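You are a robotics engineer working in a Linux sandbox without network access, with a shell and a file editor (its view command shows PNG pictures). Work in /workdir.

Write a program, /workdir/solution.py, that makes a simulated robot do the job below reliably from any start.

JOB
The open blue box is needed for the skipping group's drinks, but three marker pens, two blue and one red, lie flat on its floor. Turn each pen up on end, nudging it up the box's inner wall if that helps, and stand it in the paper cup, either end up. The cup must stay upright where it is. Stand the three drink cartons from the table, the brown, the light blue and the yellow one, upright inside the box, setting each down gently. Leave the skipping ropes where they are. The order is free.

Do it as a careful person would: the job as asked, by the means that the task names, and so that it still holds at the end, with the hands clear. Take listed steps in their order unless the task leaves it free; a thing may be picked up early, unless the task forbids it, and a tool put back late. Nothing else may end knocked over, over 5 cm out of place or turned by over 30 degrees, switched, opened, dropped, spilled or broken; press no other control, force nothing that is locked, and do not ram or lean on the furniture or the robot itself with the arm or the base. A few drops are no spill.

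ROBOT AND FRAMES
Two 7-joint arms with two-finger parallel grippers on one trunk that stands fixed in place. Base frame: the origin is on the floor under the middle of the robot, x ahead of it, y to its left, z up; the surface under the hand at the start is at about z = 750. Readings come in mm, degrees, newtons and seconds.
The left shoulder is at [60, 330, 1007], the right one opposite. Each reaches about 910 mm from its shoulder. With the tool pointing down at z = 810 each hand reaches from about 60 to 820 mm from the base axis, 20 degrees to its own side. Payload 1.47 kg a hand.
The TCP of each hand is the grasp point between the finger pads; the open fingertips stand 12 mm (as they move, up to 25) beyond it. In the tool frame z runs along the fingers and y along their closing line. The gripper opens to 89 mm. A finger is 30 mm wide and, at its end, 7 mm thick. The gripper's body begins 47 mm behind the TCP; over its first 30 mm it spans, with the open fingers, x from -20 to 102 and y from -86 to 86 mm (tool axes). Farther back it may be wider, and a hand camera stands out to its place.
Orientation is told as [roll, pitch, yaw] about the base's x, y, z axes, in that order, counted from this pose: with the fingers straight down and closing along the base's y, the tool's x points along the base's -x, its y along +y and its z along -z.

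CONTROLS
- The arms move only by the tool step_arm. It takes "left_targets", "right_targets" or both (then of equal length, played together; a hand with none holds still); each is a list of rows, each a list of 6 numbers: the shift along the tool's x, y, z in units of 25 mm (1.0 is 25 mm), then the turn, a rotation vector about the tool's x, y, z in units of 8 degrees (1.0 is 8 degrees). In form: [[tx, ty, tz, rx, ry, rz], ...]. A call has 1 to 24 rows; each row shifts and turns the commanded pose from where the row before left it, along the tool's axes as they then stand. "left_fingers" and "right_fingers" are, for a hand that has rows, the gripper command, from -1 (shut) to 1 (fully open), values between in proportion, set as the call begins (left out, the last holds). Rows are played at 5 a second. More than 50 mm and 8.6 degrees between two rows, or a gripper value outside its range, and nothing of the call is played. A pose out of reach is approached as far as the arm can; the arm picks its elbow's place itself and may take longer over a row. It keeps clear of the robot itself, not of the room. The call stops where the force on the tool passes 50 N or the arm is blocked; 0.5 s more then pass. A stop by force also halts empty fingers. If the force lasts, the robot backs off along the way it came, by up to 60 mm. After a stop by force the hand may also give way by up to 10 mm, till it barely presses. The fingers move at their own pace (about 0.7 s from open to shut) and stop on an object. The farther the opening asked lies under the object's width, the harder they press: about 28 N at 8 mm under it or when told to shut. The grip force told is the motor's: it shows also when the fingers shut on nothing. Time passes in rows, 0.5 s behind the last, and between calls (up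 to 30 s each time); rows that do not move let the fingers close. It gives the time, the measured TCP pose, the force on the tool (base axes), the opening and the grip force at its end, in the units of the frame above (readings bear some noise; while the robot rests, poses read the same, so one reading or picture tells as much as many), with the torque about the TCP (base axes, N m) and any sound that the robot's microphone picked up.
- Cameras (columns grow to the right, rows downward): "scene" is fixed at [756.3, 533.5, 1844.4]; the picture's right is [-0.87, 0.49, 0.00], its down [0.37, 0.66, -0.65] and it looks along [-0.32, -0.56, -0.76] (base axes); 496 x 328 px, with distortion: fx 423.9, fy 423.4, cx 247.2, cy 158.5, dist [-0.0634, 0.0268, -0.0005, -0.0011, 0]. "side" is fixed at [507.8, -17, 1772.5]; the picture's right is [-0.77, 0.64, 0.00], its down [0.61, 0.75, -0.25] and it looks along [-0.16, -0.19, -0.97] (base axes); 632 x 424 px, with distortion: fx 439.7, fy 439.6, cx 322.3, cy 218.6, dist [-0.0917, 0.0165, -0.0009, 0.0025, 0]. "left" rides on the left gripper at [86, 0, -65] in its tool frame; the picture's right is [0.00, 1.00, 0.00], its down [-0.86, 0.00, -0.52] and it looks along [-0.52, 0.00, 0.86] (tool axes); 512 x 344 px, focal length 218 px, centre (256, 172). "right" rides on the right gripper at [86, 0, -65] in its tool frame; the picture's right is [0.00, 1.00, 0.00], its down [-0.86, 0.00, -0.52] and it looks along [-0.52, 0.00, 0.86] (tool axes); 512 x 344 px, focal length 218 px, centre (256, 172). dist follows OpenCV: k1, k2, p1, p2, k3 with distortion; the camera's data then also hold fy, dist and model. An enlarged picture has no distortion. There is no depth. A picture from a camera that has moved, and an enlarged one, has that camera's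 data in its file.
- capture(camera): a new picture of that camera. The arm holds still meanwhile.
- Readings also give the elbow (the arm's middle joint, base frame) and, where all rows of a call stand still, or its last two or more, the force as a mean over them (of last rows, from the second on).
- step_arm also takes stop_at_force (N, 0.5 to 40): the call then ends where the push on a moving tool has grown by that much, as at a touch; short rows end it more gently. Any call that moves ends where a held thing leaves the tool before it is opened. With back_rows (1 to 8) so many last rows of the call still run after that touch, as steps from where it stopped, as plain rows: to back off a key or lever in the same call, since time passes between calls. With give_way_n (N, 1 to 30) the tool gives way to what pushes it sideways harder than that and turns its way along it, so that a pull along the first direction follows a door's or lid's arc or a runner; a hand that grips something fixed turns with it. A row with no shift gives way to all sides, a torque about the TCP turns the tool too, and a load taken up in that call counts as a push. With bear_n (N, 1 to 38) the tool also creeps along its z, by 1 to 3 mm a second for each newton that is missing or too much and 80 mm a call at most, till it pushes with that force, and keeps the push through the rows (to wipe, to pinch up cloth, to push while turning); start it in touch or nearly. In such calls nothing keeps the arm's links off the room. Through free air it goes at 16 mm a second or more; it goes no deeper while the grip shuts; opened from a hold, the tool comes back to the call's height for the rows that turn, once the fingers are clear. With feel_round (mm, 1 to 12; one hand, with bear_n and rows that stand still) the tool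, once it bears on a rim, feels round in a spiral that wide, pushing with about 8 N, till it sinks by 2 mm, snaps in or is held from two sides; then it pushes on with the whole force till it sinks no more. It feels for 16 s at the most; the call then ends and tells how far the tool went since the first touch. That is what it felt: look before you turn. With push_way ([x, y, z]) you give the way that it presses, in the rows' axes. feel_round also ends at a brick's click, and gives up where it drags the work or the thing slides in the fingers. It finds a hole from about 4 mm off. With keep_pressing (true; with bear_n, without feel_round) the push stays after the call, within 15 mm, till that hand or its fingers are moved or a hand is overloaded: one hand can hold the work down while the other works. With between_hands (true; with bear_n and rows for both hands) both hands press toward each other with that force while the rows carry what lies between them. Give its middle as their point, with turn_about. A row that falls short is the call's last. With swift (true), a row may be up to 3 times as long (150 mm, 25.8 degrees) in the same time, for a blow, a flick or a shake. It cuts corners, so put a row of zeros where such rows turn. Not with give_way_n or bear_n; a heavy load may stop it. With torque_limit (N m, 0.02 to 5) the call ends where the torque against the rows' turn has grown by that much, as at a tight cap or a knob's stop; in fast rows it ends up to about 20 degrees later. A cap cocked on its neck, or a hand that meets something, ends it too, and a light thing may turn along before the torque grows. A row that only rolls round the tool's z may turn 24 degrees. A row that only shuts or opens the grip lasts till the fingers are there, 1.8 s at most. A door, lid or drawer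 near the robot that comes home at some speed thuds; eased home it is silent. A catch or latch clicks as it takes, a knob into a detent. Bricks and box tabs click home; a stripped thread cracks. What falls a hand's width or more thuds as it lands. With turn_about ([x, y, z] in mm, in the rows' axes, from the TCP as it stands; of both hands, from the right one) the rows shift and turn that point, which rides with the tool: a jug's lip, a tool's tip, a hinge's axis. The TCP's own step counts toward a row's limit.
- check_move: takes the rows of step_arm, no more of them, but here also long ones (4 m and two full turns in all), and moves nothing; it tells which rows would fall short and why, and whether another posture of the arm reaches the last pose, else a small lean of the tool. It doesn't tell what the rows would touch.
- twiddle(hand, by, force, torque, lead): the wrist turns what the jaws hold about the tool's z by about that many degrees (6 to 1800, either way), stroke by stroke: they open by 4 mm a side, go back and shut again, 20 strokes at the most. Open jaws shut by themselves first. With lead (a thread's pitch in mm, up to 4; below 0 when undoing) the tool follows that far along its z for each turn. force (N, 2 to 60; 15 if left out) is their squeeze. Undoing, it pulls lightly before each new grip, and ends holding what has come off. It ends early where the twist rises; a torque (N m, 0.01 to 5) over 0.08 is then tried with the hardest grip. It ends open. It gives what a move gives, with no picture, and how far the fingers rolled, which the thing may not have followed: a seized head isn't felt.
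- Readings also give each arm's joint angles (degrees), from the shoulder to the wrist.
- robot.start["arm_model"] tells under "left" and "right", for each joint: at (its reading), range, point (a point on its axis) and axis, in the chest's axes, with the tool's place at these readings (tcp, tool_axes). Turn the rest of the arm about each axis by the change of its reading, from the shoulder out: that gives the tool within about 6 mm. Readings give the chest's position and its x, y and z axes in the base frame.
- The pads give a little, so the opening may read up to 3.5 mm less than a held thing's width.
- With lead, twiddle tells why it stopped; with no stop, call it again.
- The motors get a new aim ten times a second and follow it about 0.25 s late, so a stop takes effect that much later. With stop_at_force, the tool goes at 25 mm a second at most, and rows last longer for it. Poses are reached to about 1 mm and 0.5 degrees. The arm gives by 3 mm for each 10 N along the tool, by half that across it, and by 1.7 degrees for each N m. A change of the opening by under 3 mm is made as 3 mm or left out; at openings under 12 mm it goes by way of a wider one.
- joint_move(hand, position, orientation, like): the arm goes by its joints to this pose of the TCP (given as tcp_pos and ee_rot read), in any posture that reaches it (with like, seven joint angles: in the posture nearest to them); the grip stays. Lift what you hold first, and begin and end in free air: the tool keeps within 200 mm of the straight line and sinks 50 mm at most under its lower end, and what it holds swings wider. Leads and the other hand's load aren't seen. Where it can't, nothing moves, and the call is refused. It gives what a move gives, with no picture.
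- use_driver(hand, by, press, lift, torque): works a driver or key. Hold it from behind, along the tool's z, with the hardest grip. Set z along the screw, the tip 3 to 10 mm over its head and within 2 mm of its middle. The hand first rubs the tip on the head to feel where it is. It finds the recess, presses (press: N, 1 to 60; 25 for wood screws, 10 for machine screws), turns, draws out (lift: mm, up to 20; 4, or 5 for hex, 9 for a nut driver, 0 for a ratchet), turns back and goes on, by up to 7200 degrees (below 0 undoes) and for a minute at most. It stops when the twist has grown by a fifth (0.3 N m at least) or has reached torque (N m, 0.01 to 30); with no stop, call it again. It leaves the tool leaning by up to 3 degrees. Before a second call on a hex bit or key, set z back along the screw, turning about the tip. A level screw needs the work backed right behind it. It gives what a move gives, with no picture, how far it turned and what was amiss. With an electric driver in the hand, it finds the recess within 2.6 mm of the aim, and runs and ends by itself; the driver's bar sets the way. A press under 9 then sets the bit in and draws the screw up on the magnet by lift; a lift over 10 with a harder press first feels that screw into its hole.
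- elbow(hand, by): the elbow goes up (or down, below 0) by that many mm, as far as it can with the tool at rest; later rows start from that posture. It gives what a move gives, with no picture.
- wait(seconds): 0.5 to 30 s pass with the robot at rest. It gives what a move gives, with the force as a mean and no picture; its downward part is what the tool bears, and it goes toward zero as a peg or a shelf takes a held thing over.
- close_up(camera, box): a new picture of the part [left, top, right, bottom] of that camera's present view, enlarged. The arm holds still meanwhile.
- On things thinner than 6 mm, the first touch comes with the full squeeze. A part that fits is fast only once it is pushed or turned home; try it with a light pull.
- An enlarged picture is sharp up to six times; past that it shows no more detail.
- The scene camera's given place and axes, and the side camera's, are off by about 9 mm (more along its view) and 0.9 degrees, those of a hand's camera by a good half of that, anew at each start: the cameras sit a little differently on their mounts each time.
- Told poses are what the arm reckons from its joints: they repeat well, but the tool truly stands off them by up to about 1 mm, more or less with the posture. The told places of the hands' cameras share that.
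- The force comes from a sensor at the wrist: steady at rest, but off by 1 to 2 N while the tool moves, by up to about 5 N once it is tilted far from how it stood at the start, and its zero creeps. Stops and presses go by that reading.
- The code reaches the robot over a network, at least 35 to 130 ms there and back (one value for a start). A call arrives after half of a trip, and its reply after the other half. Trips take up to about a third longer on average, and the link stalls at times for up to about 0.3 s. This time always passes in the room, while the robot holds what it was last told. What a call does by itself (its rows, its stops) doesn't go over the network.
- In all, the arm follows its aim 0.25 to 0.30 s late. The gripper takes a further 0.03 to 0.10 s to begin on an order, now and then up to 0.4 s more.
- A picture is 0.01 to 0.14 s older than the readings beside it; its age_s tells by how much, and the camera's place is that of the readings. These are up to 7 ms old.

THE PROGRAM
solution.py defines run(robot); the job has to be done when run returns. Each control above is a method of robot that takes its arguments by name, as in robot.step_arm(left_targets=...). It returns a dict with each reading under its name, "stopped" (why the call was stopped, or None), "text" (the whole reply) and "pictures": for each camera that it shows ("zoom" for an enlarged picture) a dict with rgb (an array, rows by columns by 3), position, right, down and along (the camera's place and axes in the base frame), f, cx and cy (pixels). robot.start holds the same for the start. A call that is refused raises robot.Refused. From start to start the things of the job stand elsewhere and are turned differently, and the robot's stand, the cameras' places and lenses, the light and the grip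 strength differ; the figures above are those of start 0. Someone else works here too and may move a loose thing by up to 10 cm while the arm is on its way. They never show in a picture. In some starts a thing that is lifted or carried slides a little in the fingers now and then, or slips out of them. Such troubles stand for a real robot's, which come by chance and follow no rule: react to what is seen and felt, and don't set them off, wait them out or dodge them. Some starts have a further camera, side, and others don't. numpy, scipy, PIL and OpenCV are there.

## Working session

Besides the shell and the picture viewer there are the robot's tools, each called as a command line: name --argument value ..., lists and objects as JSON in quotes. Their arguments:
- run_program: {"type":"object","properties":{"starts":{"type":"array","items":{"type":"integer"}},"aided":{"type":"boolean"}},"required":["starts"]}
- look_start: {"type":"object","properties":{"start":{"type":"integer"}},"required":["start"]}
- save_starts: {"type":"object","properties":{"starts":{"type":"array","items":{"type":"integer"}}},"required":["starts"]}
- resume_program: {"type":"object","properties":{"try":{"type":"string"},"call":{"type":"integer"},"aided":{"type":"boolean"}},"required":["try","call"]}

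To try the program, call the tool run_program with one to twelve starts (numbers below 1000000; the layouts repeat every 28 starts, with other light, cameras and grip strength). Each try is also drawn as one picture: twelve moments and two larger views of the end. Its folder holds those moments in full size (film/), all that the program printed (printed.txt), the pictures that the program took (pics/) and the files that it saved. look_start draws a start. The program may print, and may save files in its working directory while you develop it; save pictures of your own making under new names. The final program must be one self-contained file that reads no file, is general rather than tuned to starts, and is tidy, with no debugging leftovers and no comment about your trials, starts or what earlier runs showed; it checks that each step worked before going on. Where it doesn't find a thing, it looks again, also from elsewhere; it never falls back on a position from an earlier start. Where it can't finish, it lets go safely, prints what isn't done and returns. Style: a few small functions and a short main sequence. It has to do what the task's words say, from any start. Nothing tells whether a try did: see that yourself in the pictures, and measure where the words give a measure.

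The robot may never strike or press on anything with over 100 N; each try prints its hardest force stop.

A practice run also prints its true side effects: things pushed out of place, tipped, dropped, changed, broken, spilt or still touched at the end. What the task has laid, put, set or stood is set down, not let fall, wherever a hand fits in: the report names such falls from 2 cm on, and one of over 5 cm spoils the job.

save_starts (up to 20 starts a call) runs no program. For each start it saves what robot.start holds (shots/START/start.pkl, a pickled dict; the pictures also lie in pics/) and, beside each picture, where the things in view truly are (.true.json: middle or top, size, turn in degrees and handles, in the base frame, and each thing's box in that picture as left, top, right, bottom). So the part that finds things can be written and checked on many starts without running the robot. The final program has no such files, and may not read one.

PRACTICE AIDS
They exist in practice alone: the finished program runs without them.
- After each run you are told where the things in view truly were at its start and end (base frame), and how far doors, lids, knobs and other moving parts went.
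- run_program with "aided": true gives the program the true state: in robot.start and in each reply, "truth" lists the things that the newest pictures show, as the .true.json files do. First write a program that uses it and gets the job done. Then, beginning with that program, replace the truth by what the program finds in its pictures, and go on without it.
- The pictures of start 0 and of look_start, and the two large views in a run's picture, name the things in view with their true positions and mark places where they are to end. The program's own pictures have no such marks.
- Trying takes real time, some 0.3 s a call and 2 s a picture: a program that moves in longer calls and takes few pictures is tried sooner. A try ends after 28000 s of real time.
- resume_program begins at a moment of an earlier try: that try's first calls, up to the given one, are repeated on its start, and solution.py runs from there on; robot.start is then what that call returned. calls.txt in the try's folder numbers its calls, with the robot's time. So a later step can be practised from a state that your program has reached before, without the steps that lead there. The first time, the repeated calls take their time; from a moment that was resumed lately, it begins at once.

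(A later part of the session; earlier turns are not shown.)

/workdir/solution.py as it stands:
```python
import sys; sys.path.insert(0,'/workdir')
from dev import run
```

```bash
cd /workdir; wc -l main.py dev.py harness.py; cat main.py
```

```text
  825 main.py
   36 dev.py
   32 harness.py
  893 total
"""Stand the marker pens from the blue box in the paper cup, then stand the drink cartons in the box.

The hand cameras are calibrated on the rim of the box, and things are found by fitting their edges and
colours to the pictures. One hand lifts a lying thing, the other takes it by its end and stands it up.
Lengths are in mm, angles in degrees, and places in the base frame unless said otherwise.
"""
from collections import namedtuple
from itertools import product

import cv2
import numpy as np
from scipy.spatial.transform import Rotation

X, Y, Z = np.eye(3)
DOWN = np.diag([-1.0, 1.0, -1.0])       # tool axes at zero roll, pitch and yaw
CAMERA, CAMERA_TILT = np.array([86.0, 0, -65]), 31
TABLE, BOX_FLOOR, CUP_FLOOR, RIM = 750, 753, 756, 888
WORKSPACE = np.array([520.0, 0, TABLE]), (230, 700)
COUNT = 3                               # of pens, and of cartons


# ------------------------------------------------------------------ geometry

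def turn(vector):
    """Rotation matrices of rotation vectors."""
    return Rotation.from_rotvec(vector, degrees=True).as_matrix()


def swing(a, b):
    """The shortest rotation vector that takes direction a to direction b."""
    normal = np.cross(a, b)
    size = max(np.linalg.norm(normal), 1e-9)
    return normal / size * np.degrees(np.arctan2(size, a @ b))


def down(yaw):
    return turn(Z * yaw) @ DOWN


def heading(yaw):
    return turn(Z * yaw)[:, 0]


def bearing(vector):
    return np.degrees(np.arctan2(vector[1], vector[0]))


def nearest(angle, wanted, period=360):
    return wanted + (angle - wanted + period / 2) % period - period / 2


def grid(*values):
    return np.stack(np.meshgrid(*values, indexing="ij"), -1).reshape(-1, len(values)).astype(float)


def level(point, height):
    return np.array([point[0], point[1], height], float)


def apart(a, b):
    """Horizontal distance."""
    return np.linalg.norm((a - b)[..., :2], axis=-1)


def ramp(value, zero, one):
    return np.clip((value - zero) / (one - zero), 0, 1)


# ------------------------------------------------------------------ what the things look like
# A sample is (point, direction across the edge, normal of its face) in the thing's own axes.
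# The x axis of a pen runs to its cap, that of a carton to its top. Sizes are half lengths.

Shape = namedtuple("Shape", "size edges layer paint period step least")
Thing = namedtuple("Thing", "shape at axes score")


def line(start, end, across, count):
    return [(point, across, Z) for point in np.linspace(start, end, 2 * count + 1)[1::2]]


def outline(x, y, z, long, short):
    return [sample for side in (1, -1) for sample in line([-x, side * y, z], [x, side * y, z], Y, long)
            + line([side * x, -y, z], [side * x, y, z], X, short)]


def ring(radius, z, count):
    return [(heading(yaw) * radius + Z * z, heading(yaw), Z) for yaw in np.arange(count) * 360 / count]


def arc(x, radius, normal):
    return [([x, 0.35 * side * radius, 0.94 * radius], X, normal) for side in (1, -1)]


def spots(xs, ys, z):
    return [(point, X, Z) for point in grid(xs, ys, [z])]


def faces(samples, *turns):
    return [sample for vector in turns for sample in np.array(samples) @ turn(vector).T]


WIDE, NARROW, TOP = (X * 0, X * 180), (X * 90, X * -90), Y * 90
BOX = Shape(np.array([119, 89, 68.5]), outline(119, 89, 68, 8, 7), "blue",
            {"blue": spots([-110, 110], [-60, 0, 60], 68) + spots([-60, 60], [-80, 80], 68)}, 180, 8, 0.35)
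CUP = Shape(np.array([45, 45, 56]), ring(44.5, 56, 24), "colour", {"grey": ring(37, 56, 8)}, 0, 4, 0.45)
CAP = Shape(np.array([15, 15, 135]), ring(8, 0, 12), "colour", {"cap": ring(4, 0, 5)}, 0, 2, 0.55)
PEN = Shape(np.array([67.5, 9, 9]),
            [sample for side in (1, -1) for sample in line([-58, 8.7 * side, 0], [16, 8.7 * side, 0], Y, 6)
             + line([22, 9 * side, 0], [62, 9 * side, 0], Y, 3) + arc(67.5 * side, 7.3, [-0.5 * side, 0, 0.87])
             + arc(67.5 * side, -7.3, X * side)] + 2 * (arc(-60, 8.7, Z) + arc(18, 8.7, Z)), "colour",
            {"barrel": spots([-54, -40, -4, 12], [0], 8), "cap": spots([27, 42, 57], [0], 8)}, 360, 4, 0.5)
CARTON = Shape(np.array([52.5, 25, 17.5]),
               faces(outline(52.5, 25, 17.5, 4, 2), *WIDE) + faces(outline(52.5, 17.5, 25, 4, 2), *NARROW)
               + faces(outline(17.5, 25, 52.5, 4, 4) + line([-3, -25, 52.5], [-3, 25, 52.5], X, 4), TOP), "colour",
               {"white": faces(spots([3, 12], [-17, 0, 17], 52.5), TOP) + faces(spots([-40], [-15, 15], 17.5), *WIDE),
                "carton": faces(spots([-10], [-17, 0, 17], 52.5), TOP) + faces(spots([-3, 27], [-15, 15], 17.5), *WIDE)
                + faces(spots([-22, 48], [0], 25), *NARROW)}, 360, 5, 0.5)
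FLAT, STANDING, FALLEN = [np.eye(3)], [turn(Y * -90)], [turn(X * roll) for roll in (0, 90, 180, 270)]


def hand_points(opening):
    """Points on the skin of the gripper and its camera, in the tool's axes."""
    y, tip = opening / 2, fingertip(opening)
    link = np.arccos((y - 9) / 55) - np.radians(27)
    knuckle_y, knuckle_z = 35 + 55.5 * np.cos(link), -91 + 55.5 * np.sin(link)
    sections = [[(-15, 15, y, tip), (-15, 15, y + 7, tip), (-15, 15, y + 7, tip - 11)],
                [(-9, 9, y + 13, tip - 11), (-15, 15, y + 17, tip - 44), (-7, 7, knuckle_y, knuckle_z), (-7, 7, 45, -92)],
                [(-18, 22, 46, -47), (-20, 24, 52, -56), (-26, 30, 52, -100), (-28, 28, 52, -170)],
                [(-24, 28, 20, -47), (-39, 39, 20, -150), (-39, 39, 20, -260)],
                [(-56, -30, 20, -83), (-56, -30, 20, -119)], [(76, 99, 16, -58), (70, 111, 16, -85), (85, 92, 16, -102)]]
    return np.array([(x, side * y, z) for section in sections for a, b in zip(section, section[1:])
                     for *xs, y, z in np.linspace(a, b, 5) for x in xs for side in (1, -1)])


def fingertip(opening):
    """How far the fingertips stand beyond the TCP."""
    return np.sqrt(55 ** 2 - (opening / 2 - 9) ** 2) - 30


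def clearance(points, thing):
    """Distance of each point from a thing, below zero within it. The box is hollow and tapers."""
    local = (points - thing.at) @ thing.axes
    outside = (abs(local) - thing.shape.size).max(-1)
    if thing.shape is not BOX:
        return outside
    corner = abs(local[..., :2]) - [90.5, 60.5] - 0.126 * local[..., 2:]
    return np.maximum(outside, 12 - np.linalg.norm(np.maximum(corner, 0), axis=-1) - np.minimum(corner.max(-1), 0))


def within(thing, other):
    return (abs((thing.at - other.at) @ other.axes) < other.shape.size + 3).all()


def width(thing, direction):
    return 2 * abs(direction @ thing.axes) @ thing.shape.size


def standing(thing):
    return thing.axes[2, 0] > 0.7


# ------------------------------------------------------------------ seeing

def white_balance(pictures):
    """Colour gains of a camera, taken from the pale green table top."""
    rgb = np.vstack([picture["rgb"].reshape(-1, 3) for picture in pictures]) + 8.0
    red, blue = np.log(rgb[:, [0, 2]] / rgb[:, 1:2]).T
    table = (abs(red + 0.2) < 0.25) & (abs(blue + 0.25) < 0.3) & (red + blue < -0.2) & (rgb[:, 1] > 80)
    return np.exp([-0.105 - np.median(red[table]), 0, -0.175 - np.median(blue[table])])


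def materials(rgb):
    """Layers that tell how well each pixel suits a material, and one for the colour steps at edges."""
    r, g, b = cv2.split(cv2.GaussianBlur(np.float32(rgb), (0, 0), 0.6))
    red, blue, light = np.log(r / g), np.log(b / g), np.log(g)
    grey = ramp(np.hypot(red, blue), 0.15, 0.08)
    yellow = ramp(blue, -0.5, -0.8) * ramp(abs(red - 0.08), 0.3, 0.2)
    brown = ramp(np.hypot(red - 0.38, blue + 0.13), 0.27, 0.17) * ramp(light, 3.1, 3.5)
    pale_blue = ramp(np.hypot(red + 0.3, blue - 0.33), 0.3, 0.18) * ramp(light, 3.8, 4.2)
    return {"colour": cv2.merge([0.5 * g, r - g, b - g]) / (15 + 0.15 * cv2.blur(g, (9, 9))[..., None]),
            "blue": 2 * ramp(blue - red, 0.1, 0.6), "grey": grey, "carton": yellow + brown + pale_blue,
            "white": ramp(np.hypot(red, blue - 0.03), 0.19, 0.11) * ramp(light, 3.8, 4.3),
            "barrel": ramp(np.hypot(red + 0.07, blue - 0.13), 0.3, 0.2) * ramp(light, 3.3, 3.7),
            "cap": np.maximum(ramp(red, 0.3, 0.45), ramp(blue - red, 0.35, 0.55)) * ramp(light, 2.8, 3.2)}


class View:
    """A picture of a hand camera, against which shapes are tried."""

    def __init__(self, picture, gains, mount):
        self.at = np.array(picture["position"], float)
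        self.axes = np.column_stack([picture[axis] for axis in ("right", "down", "along")])
        self.at, self.axes = self.shifted(mount)
        self.focal, self.centre = picture["f"], np.float32([picture["cx"], picture["cy"]])
        self.layers = materials((picture["rgb"] + 8.0) * gains)

    def shifted(self, mount):
        """The camera's place and axes with a mounting error: three shifts and three turns in its own axes."""
        return self.at + mount[..., :3] @ self.axes.T, self.axes @ turn(mount[..., 3:6])

    def read(self, layer, points):
        """A layer's values at points in the camera's axes, NaN outside the picture."""
        pixels = np.float32(points[..., :2] * (self.focal / np.maximum(points[..., 2:], 1)) + self.centre)
        return cv2.remap(self.layers[layer], pixels, None, cv2.INTER_LINEAR, borderValue=(np.nan,) * 3)

    def match(self, shape, at, axes, slack=None, mount=np.zeros(6)):
        """How well, from 0 to 1, a shape fits at each pose: by its paint and, given a slack, by its edges."""
        eye, eye_axes = self.shifted(mount)
        at, axes = np.float32((at - eye)[:, None] @ eye_axes), np.float32(np.swapaxes(axes, 1, 2) @ eye_axes)

        def placed(samples):
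            point, across, normal = np.float32(samples).swapaxes(0, 1)
            point = at + point @ axes
            ray = point / np.linalg.norm(point, axis=2, keepdims=True)
            return point, across, ray, ramp(-(normal @ axes * ray).sum(2), 0.15, 0.8) + 1e-6

        score = 1
        for layer, samples in shape.paint.items():
            point, _, _, facing = placed(samples)
            fit = (np.nan_to_num(self.read(layer, point)).clip(0, 1) * facing).sum(1)
            score = score * ((fit + 0.1) / (facing.sum(1) + 0.2)) ** (0.5 / len(shape.paint))
        if slack is None:
            return score
        point, across, ray, facing = placed(shape.edges)
        gap = np.cross(ray, np.cross(across @ axes, ray))
        gap *= np.maximum(point[..., 2:] / 170, slack) / (np.linalg.norm(gap, axis=2, keepdims=True) + 1e-6)
        step = np.atleast_3d(np.nan_to_num(self.read(shape.layer, point + gap) - self.read(shape.layer, point - gap)))
        return score * np.average(np.tanh(np.linalg.norm(step, axis=2)), 1, facing)

    def sees(self, points):
        return np.isfinite(self.read("grey", ((points - self.at) @ self.axes)[:, None]))[:, 0]


def climb(score, start, spread, rounds=12, count=160):
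    """Maximise score(candidates, slack) with a cloud of candidates that closes in on its best members."""
    rng = np.random.default_rng(0)
    best, cloud = np.array(start, float), np.diag(np.square(spread))
    for share in np.linspace(1, 0, rounds):
        candidates = rng.multivariate_normal(best, cloud, count)
        elite = candidates[np.argsort(-score(candidates, spread[0] * share ** 2))[:count // 8]]
        cloud = 0.3 * cloud + 0.7 * (elite - best).T @ (elite - best) / len(elite)
        best = elite.mean(0)
    return best, score(best[None], 0)[0]


def candidates(shape, views, rest, floor, near, reach, count):
    """The best fits of a shape that rests on a floor in a given way, within reach of a point."""
    height = floor + abs(rest[2]) @ shape.size

    def score(places, slack=None):
        scores = np.zeros((len(views), len(places)))
        for first in range(0, len(places), 20000):
< truncated lines 281-518 >
..."the pictures of the box do not agree")


def take_stock(scene):
    """Survey the table for the cup and the cartons. Returns the pictures."""
    views = survey(scene)
    scene.cup = next(iter(find(CUP, views, *WORKSPACE)), None)
    scene.cartons = find(CARTON, views, *WORKSPACE, STANDING, most=COUNT)
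    if len(scene.cartons) < COUNT:
        scene.cartons = find(CARTON, views, *WORKSPACE, STANDING + FALLEN, most=COUNT)
    return views


def look_again(arm, thing):
    """Look down on a thing that may have been moved. Returns it as it is now, and the picture."""
    for shift in ([0, 0, 0], [0, 30, 0], [50, 60, 0], [-50, -40, 0]):
        view = arm.look(level(thing.at + np.multiply(shift, arm.sign), 1150))
        seen = refit(thing, view)
        if seen and apart(seen.at, thing.at) < 15:
            return seen, view
        thing = seen or thing
    raise Retry("a thing is no longer where it was")


def approach(arm, thing, pose_over, opening=None):
    """Bring the hand over a thing, following it if it has been moved. Returns it as seen from there, and the picture."""
    for _ in range(3):
        check(arm.move(*pose_over(thing), opening=opening), "the hand did not get there")
        view = arm.look()
        seen = refit(thing, view)
        if seen and apart(seen.at, thing.at) < 8:
            return seen, view
        arm.rise()
        thing, _ = look_again(arm, thing)
    raise Retry("a thing does not stay in sight")


# ------------------------------------------------------------------ taking things

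def hand_clearance(pose, opening, obstacles):
    points = pose[0] + hand_points(opening) @ pose[1].T
    return min(clearance(points, obstacle).min() for obstacle in obstacles)


def overlap(thing):
    """How far the fingers reach over the end of a thing that they hold upright."""
    return 22 if thing.shape is PEN else 31


def end_grip(thing, head, span):
    """Where the TCP goes to take a thing by one end."""
    return thing.at + head * (thing.shape.size[0] - overlap(thing) + fingertip(span))


class LyingGrasp:
    """A way to take a lying thing crosswise with one end left free. In the box the hand leans to straddle it,
    then sweeps it from the wall to the middle, where there is room to stand upright and shut."""

    def __init__(self, scene, arm, thing, end, shift, pitch):
        self.head, self.pitch, self.choice = end * thing.axes[:, 0], pitch, (end, shift, pitch)
        across, point = np.cross(Z, self.head), thing.at - shift * self.head
        aside = across * np.clip((point - scene.box.at) @ across, -50, 50) * scene.inside(thing)
        self.span, self.swept = width(thing, across), thing._replace(at=thing.at - aside)
        top = thing.at[2] + width(thing, Z) / 2
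        depth = top - min(width(thing, Z) - 1, 26)
        self.enter = [self.pose(point - aside, 0 * aside, 9, height) for height in (RIM + 17, top + 28)]
        self.straddle = [self.pose(point, aside, 9, height)
                         for height in (top + 6, depth + 7 * ramp(np.linalg.norm(aside), 20, 0))]
        self.sweep = [self.pose(point - aside * done, aside * (1 - done), 3, depth) for done in (0.25, 0.5, 0.75, 1)]
        room = min(hand_clearance(pose, self.span + spare, scene.obstacles(thing))
                   for pose, spare in ((self.straddle[1], 9), (self.sweep[3], 3)))
        strain = max(arm.strain(*pose) for pose in self.enter + self.straddle)
        self.cost = max(6 - room, 0) + max(strain, 0) + 0.1 * pitch + 0.05 * abs(shift - 20) + (end < 0)

    def pose(self, point, aside, spare, height):
        """The fingers round a point that lies aside of the box's middle, with their lowest corner at a height."""
        axes = turn(swing(-Z, aside - 80 * Z)) @ down(bearing(-self.head)) @ turn(Y * self.pitch)
        lowest = point[2] + (hand_points(self.span + spare) @ axes[2]).min()
        return point + axes[:, 2] * (height - lowest) / axes[2, 2], axes


def best_lying_grasp(scene, arm, thing):
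    """The grasp with most room, of those that leave the other hand enough of the thing to take."""
    grasps = [LyingGrasp(scene, arm, thing, *choice)
              for choice in product((1, -1) if thing.shape is PEN else (1,), (0, 10, 20, 30), (0, 8, 16, 24))
              if thing.shape.size[0] - overlap(thing) + choice[1] + 1.3 * choice[2] >= 58]
    return min(grasps, key=lambda grasp: grasp.cost)


def take_lying(scene, arm, thing):
    grasp = best_lying_grasp(scene, arm, thing)
    check(arm.move(grasp.enter[0], opening=grasp.span + 9), "the hand did not get there")
    seen = refit(thing, arm.look())
    check(seen and apart(seen.at, thing.at) < 8 and seen.axes[:, 0] @ thing.axes[:, 0] > 0.98, "it has been moved")
    grasp = LyingGrasp(scene, arm, seen, *grasp.choice)
    try:
        check(arm.move(*grasp.enter, grasp.straddle[0], pace=25), "the way down is blocked")
        check(arm.move(grasp.straddle[1], stop_at_force=4), "the fingers landed on something")
        arm.grip(grasp.span + 3)
        arm.move(*grasp.sweep, pace=5)
        arm.take(grasp.swept)
    finally:
        arm.move(*grasp.enter[::-1], pace=30)
    arm.rise(950)


def take_standing(scene, arm, carton):
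    """Take a standing carton by its top, from the side that leaves the fingers most room."""
    def way(carton, quarter, spare):
        axes = down(bearing(carton.axes[:, 2]) + 90 * quarter)
        span = width(carton, axes[:, 1])
        return (end_grip(carton, Z, span), axes), span + spare

    def cost(choice):
        pose, opening = way(carton, *choice)
        return (max(8 - hand_clearance(pose, opening, scene.obstacles(carton)), 0) + 2 * (choice[0] % 2) - 0.2 * choice[1]
                + max(arm.strain(*pose), 0) + 0.005 * abs(arm.angles(pose[1])[3] - 120 * arm.sign))

    choice = min(product(range(4), (22, 12)), key=cost)
    (at, axes), opening = way(carton, *choice)
    check(arm.move(arm.eased(level(at, 940), axes, at), opening=opening), "the hand did not get there")
    seen = refit(carton, arm.look())
    check(seen and apart(seen.at, carton.at) < 8 and seen.axes[:, 1] @ carton.axes[:, 1] > 0.98, "it has been moved")
    (at, axes), _ = way(seen, *choice)
    check(arm.move((at + 42 * Z, axes)) and arm.move((at, axes), stop_at_force=4), "the fingers landed on something")
    arm.take(seen)
    arm.rise(1005)


def hand_over(scene, giver):
    """Over the box, pass a thing that one hand holds crosswise to the other, which takes it by its end."""
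    taker, tilt = scene.other(giver), turn(X * -42 * giver.sign)
    head = tilt @ (-Y * giver.sign)
    giver.move(giver.pose_for(level(scene.box.at, 980), head, tilt @ down(90 * giver.sign)))
    axes, span = turn(swing(Z, head)) @ down(90 * taker.sign), width(giver.load, Y)
    at = end_grip(giver.measure(), head, span)
    ready = [(at + 70 * head + [0, 60 * taker.sign, 40], axes), (at + 45 * head, axes)]
    try:
        check(taker.move(*ready, opening=span + 22), "the other hand did not get there")
        thing = giver.measure()
        at = end_grip(thing, thing.axes[:, 0] * np.sign(thing.axes[:, 0] @ head), span)
        check(taker.move((at, axes), stop_at_force=5) and giver.holds(), "the other hand did not get round it")
        taker.take(thing)
    except Retry:
        taker.release()
        taker.move(*ready[::-1])
        raise
    giver.release()
    at, axes = giver.pose
    giver.move((at - 60 * axes[:, 2], axes))
    giver.park()
    return taker


# ------------------------------------------------------------------ setting things down

def standing_pose(arm, foot, axis, yaw, lift=0):
    """The pose that stands the held thing on a point along an axis, or holds it that far above."""
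    at, axes = arm.pose_for(foot + axis * arm.load.shape.size[0], axis, down(yaw))
    return arm.eased(at + lift * Z, axes, foot + lift * Z)


def set_down(arm, pose, force):
    """Lower the held thing to a pose till it is felt to stand, let go and withdraw."""
    (at, axes), start = pose, arm.pose
    arm.move((at - 5 * Z, axes), stop_at_force=force)
    try:
        check(arm.holds(), "it slipped out")
        check(arm.pose[0][2] - at[2] < 15, "it met something on the way down")
        arm.release()
    finally:
        arm.move(start, pace=25)


def caps_in(cup, view):
    """Bearings, from the cup's middle, of the pens that stand in it."""
    caps = find(CAP, [view], cup.at, 48, most=COUNT)
    return [bearing(cap.at - cup.at) for cap in caps if apart(cap.at, cup.at) < 55]


def stand_in_cup(scene, arm):
    """Stand the held pen in the cup, leaning on the part of the rim that is farthest from the other pens."""
    yaw = 90 * arm.sign
    check(scene.cup, "the cup is not to be seen")
    arm.move((level(arm.pose[0], 1055), down(yaw)))
    scene.cup, view = approach(arm, scene.cup, lambda cup: [arm.eased(level(cup.at, 1045), down(yaw), cup.at)])
    taken = caps_in(scene.cup, view) + scene.pen_sides
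    side = max(yaw + np.arange(0, 360, 10), key=lambda a: min([115] + [abs(nearest(a - b, 0)) for b in taken]))
    foot, axis = level(scene.cup.at, CUP_FLOOR) + 12 * heading(side), turn(heading(side + 90) * 8) @ Z
    arm.measure()
    check(arm.move(standing_pose(arm, foot + 6 * heading(side), axis, yaw, 140)), "the hand did not get there")
    set_down(arm, standing_pose(arm, foot, axis, yaw), 2)
    scene.pen_sides.append(side)
    caps_in(*look_again(arm, scene.cup))
    arm.park()


def free_slot(scene, arm):
    """The free place along the box that is nearest to the arm."""
    def foot(slot):
        return level(scene.box.at + slot * along(scene.box), BOX_FLOOR + 10)

    others = [carton for carton in scene.cartons if scene.inside(carton)]
    free = [slot for slot in (-58, 0, 58) if slot not in scene.slots and all(clearance(foot(slot), other) > 24 for other in others)]
    check(free, "there is no room in the box")
    return min(free, key=lambda slot: apart(foot(slot), arm.shoulder))


def along(box):
    """The direction of the box's length that points to the robot's left."""
    return box.axes[:, 0] * np.sign(box.axes[1, 0])


def stand_in_box(scene, arm):
    """Stand the held carton on a free place in the box."""
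    def pose(box, lift):
        foot = level(box.at + slot * along(box), BOX_FLOOR)
        return standing_pose(arm, foot, Z, bearing(along(box) * arm.sign), lift)

    slot = free_slot(scene, arm)
    scene.box, _ = approach(arm, scene.box, lambda box: [pose(box, 152)])
    arm.measure()
    try:
        check(arm.move(*[pose(scene.box, lift) for lift in (142, 80, 22)], pace=20), "the way down is blocked")
        set_down(arm, pose(scene.box, 0), 3)
    finally:
        arm.rise(1005)
    scene.slots.append(slot)
    scene.box, view = look_again(arm, scene.box)
    seen = find(CARTON, [view], scene.box.at, 85, STANDING, BOX_FLOOR, COUNT)
    scene.cartons = [c for c in scene.cartons if not scene.inside(c)] + [c for c in seen if scene.inside(c)]
    arm.park()
    check(sum(stowed(scene, carton) for carton in scene.cartons) == len(scene.slots), "a carton does not stand as it should")


def stowed(scene, carton):
    """Whether a carton stands in the box where one was set down."""
    return standing(carton) and any(apart(carton.at, scene.box.at + slot * along(scene.box)) < 15 for slot in scene.slots)


def lay_in_box(scene, arm):
    """Put down in the middle of the box whatever the hand holds."""
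    axes = down(bearing(along(scene.box) * arm.sign))
    if not lengthwise(arm.load):
        axes = arm.pose_for(scene.box.at, along(scene.box), axes)[1]
    at = scene.box.at + 20 * arm.sign * along(scene.box)
    arm.move(arm.eased(level(at, 1045), axes, at))
    arm.move((level(at, BOX_FLOOR + 20), axes), stop_at_force=3)
    arm.release()
    arm.rise()


def lengthwise(load):
    return abs(load.axes[2, 0]) > 0.75


# ------------------------------------------------------------------ the job

def fetch_pen(scene):
    """Take the next loose pen, and return the arm that holds it; None if no pen is left."""
    if len(scene.pen_sides) == COUNT:
        return None
    check(scene.cup, "the cup is not to be seen")
    giver = scene.other(scene.arm_for(scene.cup))
    scene.box, view = look_again(giver, scene.box)
    pens = [pen for pen in find(PEN, [view], scene.box.at, 64, floor=BOX_FLOOR, most=COUNT) if scene.inside(pen)]
    if pens:
        take_lying(scene, giver, min(pens, key=lambda pen: abs((pen.at - scene.box.at) @ pen.axes[:, 1])))
        return giver
    giver.park()
    strays = [pen for pen in find(PEN, take_stock(scene), *WORKSPACE, most=COUNT) if apart(pen.at, scene.cup.at) > 45]
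    if not strays:
        return None
    arm = min(scene.arms, key=lambda arm: best_lying_grasp(scene, arm, strays[0]).cost + 3 * (arm is not giver))
    take_lying(scene, arm, look_again(arm, strays[0])[0])
    if arm is not giver:
        lay_in_box(scene, arm)
        arm.park()
        return fetch_pen(scene)
    return arm


def fetch_carton(scene):
    """Take the next carton that is not yet in its place, and return the arm that holds it; None if none is left."""
    loose = [carton for carton in scene.cartons if not stowed(scene, carton)]
    if not loose:
        check(len(scene.slots) == COUNT, "a carton is not to be seen")
        return None
    carton = min(loose, key=lambda carton: apart(carton.at, scene.box.at))
    if standing(carton):
        arm = scene.arm_for(carton)
    else:
        arm = min(scene.arms, key=lambda arm: best_lying_grasp(scene, arm, carton).cost)
    seen, _ = look_again(arm, carton)
    scene.cartons = [other for other in scene.cartons if other is not carton]
    (take_standing if standing(carton) else take_lying)(scene, arm, seen)
    return arm


def recover(scene):
    """After a step that failed: go on with what is still held, else look at everything anew."""
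    for arm in scene.arms:
        if not arm.holds():
            arm.release()
            arm.park()
    if not scene.holder():
        take_stock(scene)
        scene.slots = [slot for slot in scene.slots if any(
            standing(c) and apart(c.at, scene.box.at + slot * along(scene.box)) < 15 for c in scene.cartons)]


def work(scene, fetch, stand):
    """Fetch things and stand them in their place till none is left."""
    failures, in_order = 0, True
    while failures < 8:
        try:
            if not in_order:
                recover(scene)
            arm = scene.holder() or fetch(scene)
            if not arm:
                return
            stand(scene, arm if lengthwise(arm.load) else hand_over(scene, arm))
            in_order = True
        except Retry as problem:
            print("Trying again:", problem)
            failures, in_order = failures + 1, False


def run(robot):
    scene = Scene(robot)
    for arm in scene.arms[::-1]:
        arm.park()
    calibrate(scene)
    take_stock(scene)
    work(scene, fetch_pen, stand_in_cup)
    work(scene, fetch_carton, stand_in_box)
```

```bash
cd /workdir; cat dev.py harness.py lg.sh pv.py tl.py dl.py; ls runs
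```

```text
"""dev wrapper: logs calls, and what perception found against the truth"""
import sys,pickle,traceback,numpy as np
import main as M
from harness import Spy
NAMES={id(M.BOX):'storage',id(M.CUP):'paper cup',id(M.PEN):'marker',id(M.CARTON):'carton',id(M.CAP):'marker'}
def instrument(spy):
    known={}
    def err(t):
        nm=NAMES.get(id(t.shape),'?'); c=[x for x in spy.seen if nm in x['name'] and 'centre' in x]
        if not c: return f'{t.score:.2f}@{np.round(t.at).tolist()}'
        x=min(c,key=lambda x:np.linalg.norm(t.at-x['centre'])); d=t.at-x['centre']
        if t.shape is M.CAP or np.linalg.norm(d)>12: return f'{t.score:.2f}@{np.round(t.at).astype(int).tolist()}'+('' if t.shape is M.CAP else '!')
        return f'{t.score:.2f}:{d[0]:.1f},{d[1]:.1f},{d[2]:.1f}'
    f0=M.find
    def find(shape,views,*a,**k):
        r=f0(shape,views,*a,**k); nm={id(M.CAP):'cap'}.get(id(shape),NAMES.get(id(shape)))
        spy.note(spy._n,'  find',nm,sys._getframe(1).f_code.co_name,len(views),*map(err,r)); return r
    M.find=find
    m0=M.Arm.measure
    def measure(s):
        b=s.load; r=m0(s); a=s.load
        spy.note(spy._n,'  measure',s.side,err(r),'shift',np.round(a.at-b.at,1).tolist(),'at',np.round(a.at,1).tolist(),'dir',np.round(a.axes[:,0],2).tolist()); return r
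    M.Arm.measure=measure
    e0=M.mounting_error
    def me(*a):
        r=e0(*a); spy.note(spy._n,'  mount',np.round(r[0],2).tolist(),round(float(r[1]),2)); return r
    M.mounting_error=me
    i0=M.Retry.__init__
    def init(s,p): i0(s,p); spy.note(spy._n,'  RETRY',p,'>'.join(f.name for f in traceback.extract_stack() if f.filename.endswith('main.py')))
    M.Retry.__init__=init
def run(robot,job=None):
    spy=Spy(robot); instrument(spy)
    try: (job or M.run)(spy)
    except Exception as e: spy.note(spy._n,'  CRASH',traceback.format_exc()); print('crash',repr(e)[:100])
    try: robot.capture(camera='scene')
    except Exception: pass
"""dev only: wraps the robot, logs every call (with truth) to log.pkl and log.txt"""
import pickle,sys,traceback,numpy as np,time
class Spy:
    def __init__(s,robot):
        s._r=robot; s.start=robot.start; s.Refused=robot.Refused; s.truth=robot.start.get('truth',[])
        s.seen=list(s.truth); s._f=open('log.pkl','wb'); s._t=open('log.txt','w'); s._n=0; s._cpu=time.process_time()
        pickle.dump(dict(n=0,name='start',args={},stack=[],reply=dict(robot.start)),s._f)
    def note(s,*a): print(*a,file=s._t,flush=True)
    def __getattr__(s,name):
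        def f(**k):
            stack=[fr.name for fr in traceback.extract_stack()[:-1] if fr.filename.endswith(('solution.py','main.py','aided.py'))]
            cpu=time.process_time()-s._cpu
            r=getattr(s._r,name)(**k); s._n+=1; s._cpu=time.process_time()
            s.truth=r.get('truth',s.truth)
            if r.get('pictures'): s.seen=(list(s.truth)+[x for x in s.seen if x not in s.truth])[:60]
            pickle.dump(dict(n=s._n,name=name,args=k,stack=stack,reply=dict(r)),s._f); s._f.flush()
            line=f"{s._n} {name} {'>'.join([x for x in stack[1:] if x not in('<genexpr>','<listcomp>','step','picture')][-3:])} cpu={cpu:.1f}"
            for h in('left','right'):
                if (h+'_targets' in k or k.get('hand')==h) and h+'_tcp_pos' in r:
                    line+=f" t={r['time_s']} {h[0]} p={r[h+'_tcp_pos']} r={r[h+'_ee_rot']} F={r[h+'_force']} w={r[h+'_opening']} g={r[h+'_finger_force']} J={[round(j) for j in r[h+'_joint angles']]}"
            if r.get('stopped'): line+=f" STOP:{r['stopped']}"
            for l in r['text'].split('\n'):
                if not l.startswith(('left_','right_','time_s','chest','taken','left joints','right joints')): line+=' | '+l
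            s.note(line)
            return r
        return f
def read(run):
    out=[]
    with open(f'/workdir/runs/{run}/log.pkl','rb') as f:
        while True:
            try: out.append(pickle.load(f))
            except EOFError: return out
#!/bin/bash
# lg.sh RUN from to : compact log
awk -v a=$2 -v b=$3 '$1>=a && $1<=b' /workdir/runs/$1/log.txt | grep -v -e ' capture ' -e ' close_up ' | sed 's/ J=[^]]*\]//; s/step_arm //; s/cpu=[0-9.]* //; s/stopped in row//; s/the force on the tool changed by as much as was asked.*/touch/' | cut -c1-${4:-200}
import sys,cv2
from harness import read
from mont import mont
def pics(run,ns):
    L={e['n']:e for e in read(run)}; out=[]
    for n in ns:
        im=list(L[n]['reply']['pictures'].values())[0]['rgb'][...,::-1].copy(); cv2.putText(im,f'{run} {n}',(3,12),0,.45,(0,255,255)); out.append(im)
    return out
if __name__=='__main__': mont(pics(sys.argv[1],[int(a) for a in sys.argv[3:]]),'/tmp/m.png',int(sys.argv[2]))
import sys
from harness import read
def show(run,names,only=None):
    last={}
    for e in read(run):
        if 'pictures' not in e['reply'] or not e['reply']['pictures']: continue
        for nm in names:
            v=sorted((tuple(t['centre']),t.get('yaw'),t.get('tilt')) for t in e['reply'].get('truth',[]) if nm in t['name'] and 'centre' in t)
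            new=[x for x in v if x not in last.setdefault(nm,set())]
            last[nm]|=set(new)
            if new: print(e['n'],e['stack'][1:2],nm,new)
if __name__=='__main__': show(sys.argv[1],sys.argv[2:])
"""helpers to rebuild views from a logged run"""
from main import *
from harness import read
import re,ast,functools
class Run:
    def __init__(s,run):
        s.L={e['n']:e for e in read(run)}; txt=open(f'/workdir/runs/{run}/log.txt').read(); s.txt=txt
        m=[ast.literal_eval(x) for x in re.findall(r'mount (\[.*?\])',txt)]; s.mount=dict(zip(('left','right'),map(np.array,m[-2:])))
        s.gains={h:white_balance([e['reply']['pictures'][h] for e in s.L.values() if e['name']=='capture' and e['args']['camera']==h][:4]) for h in s.mount}
    def pic(s,n): return list(s.L[n]['reply']['pictures'].values())[0]
    def view(s,n): h=s.L[n]['args']['camera']; return View(s.pic(n),s.gains[h],s.mount[h])
    def readings(s,n):
        while 'left_tcp_pos' not in s.L[n]['reply']: n-=1
        return s.L[n]['reply']
    def pose(s,n,h=None):
        h=h or s.L[n]['args']['camera']; r=s.readings(n)
        return np.array(r[h+'_tcp_pos']),Rotation.from_euler('xyz',r[h+'_ee_rot'],degrees=True).as_matrix()@DOWN
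    def truth(s,n,name): return [t for t in s.L[n]['reply'].get('truth',[]) if name in t['name'] and 'centre' in t]
def proj(v,P): c=(np.asarray(P)-v.at)@v.axes; return c[...,:2]/c[...,2:]*v.focal+v.centre
def draw(im,v,t,s=1,o=(0,0)):
    for p,a,n in t.shape.edges:
        P=t.at+t.axes@p
        if (t.axes@n)@(v.at-P)/np.linalg.norm(v.at-P)>.15: cv2.circle(im,tuple(np.int32(((proj(v,P)-o+.5)*s-.5)*16)),24,(0,255,255),-1,cv2.LINE_AA,4)
003_start0
004_start0
005_start0
005_start13
005_start15
006_start0
007_start1
007_start2
007_start3
007_start4
007_start5
007_start6
007_start7
007_start8
008_start10
008_start11
008_start18
008_start21
008_start4
008_start44
008_start45
008_start8
009_start100
009_start101
009_start102
009_start103
009_start104
009_start105
009_start106
009_start107
009_start108
009_start109
009_start110
009_start111
010_start100
```

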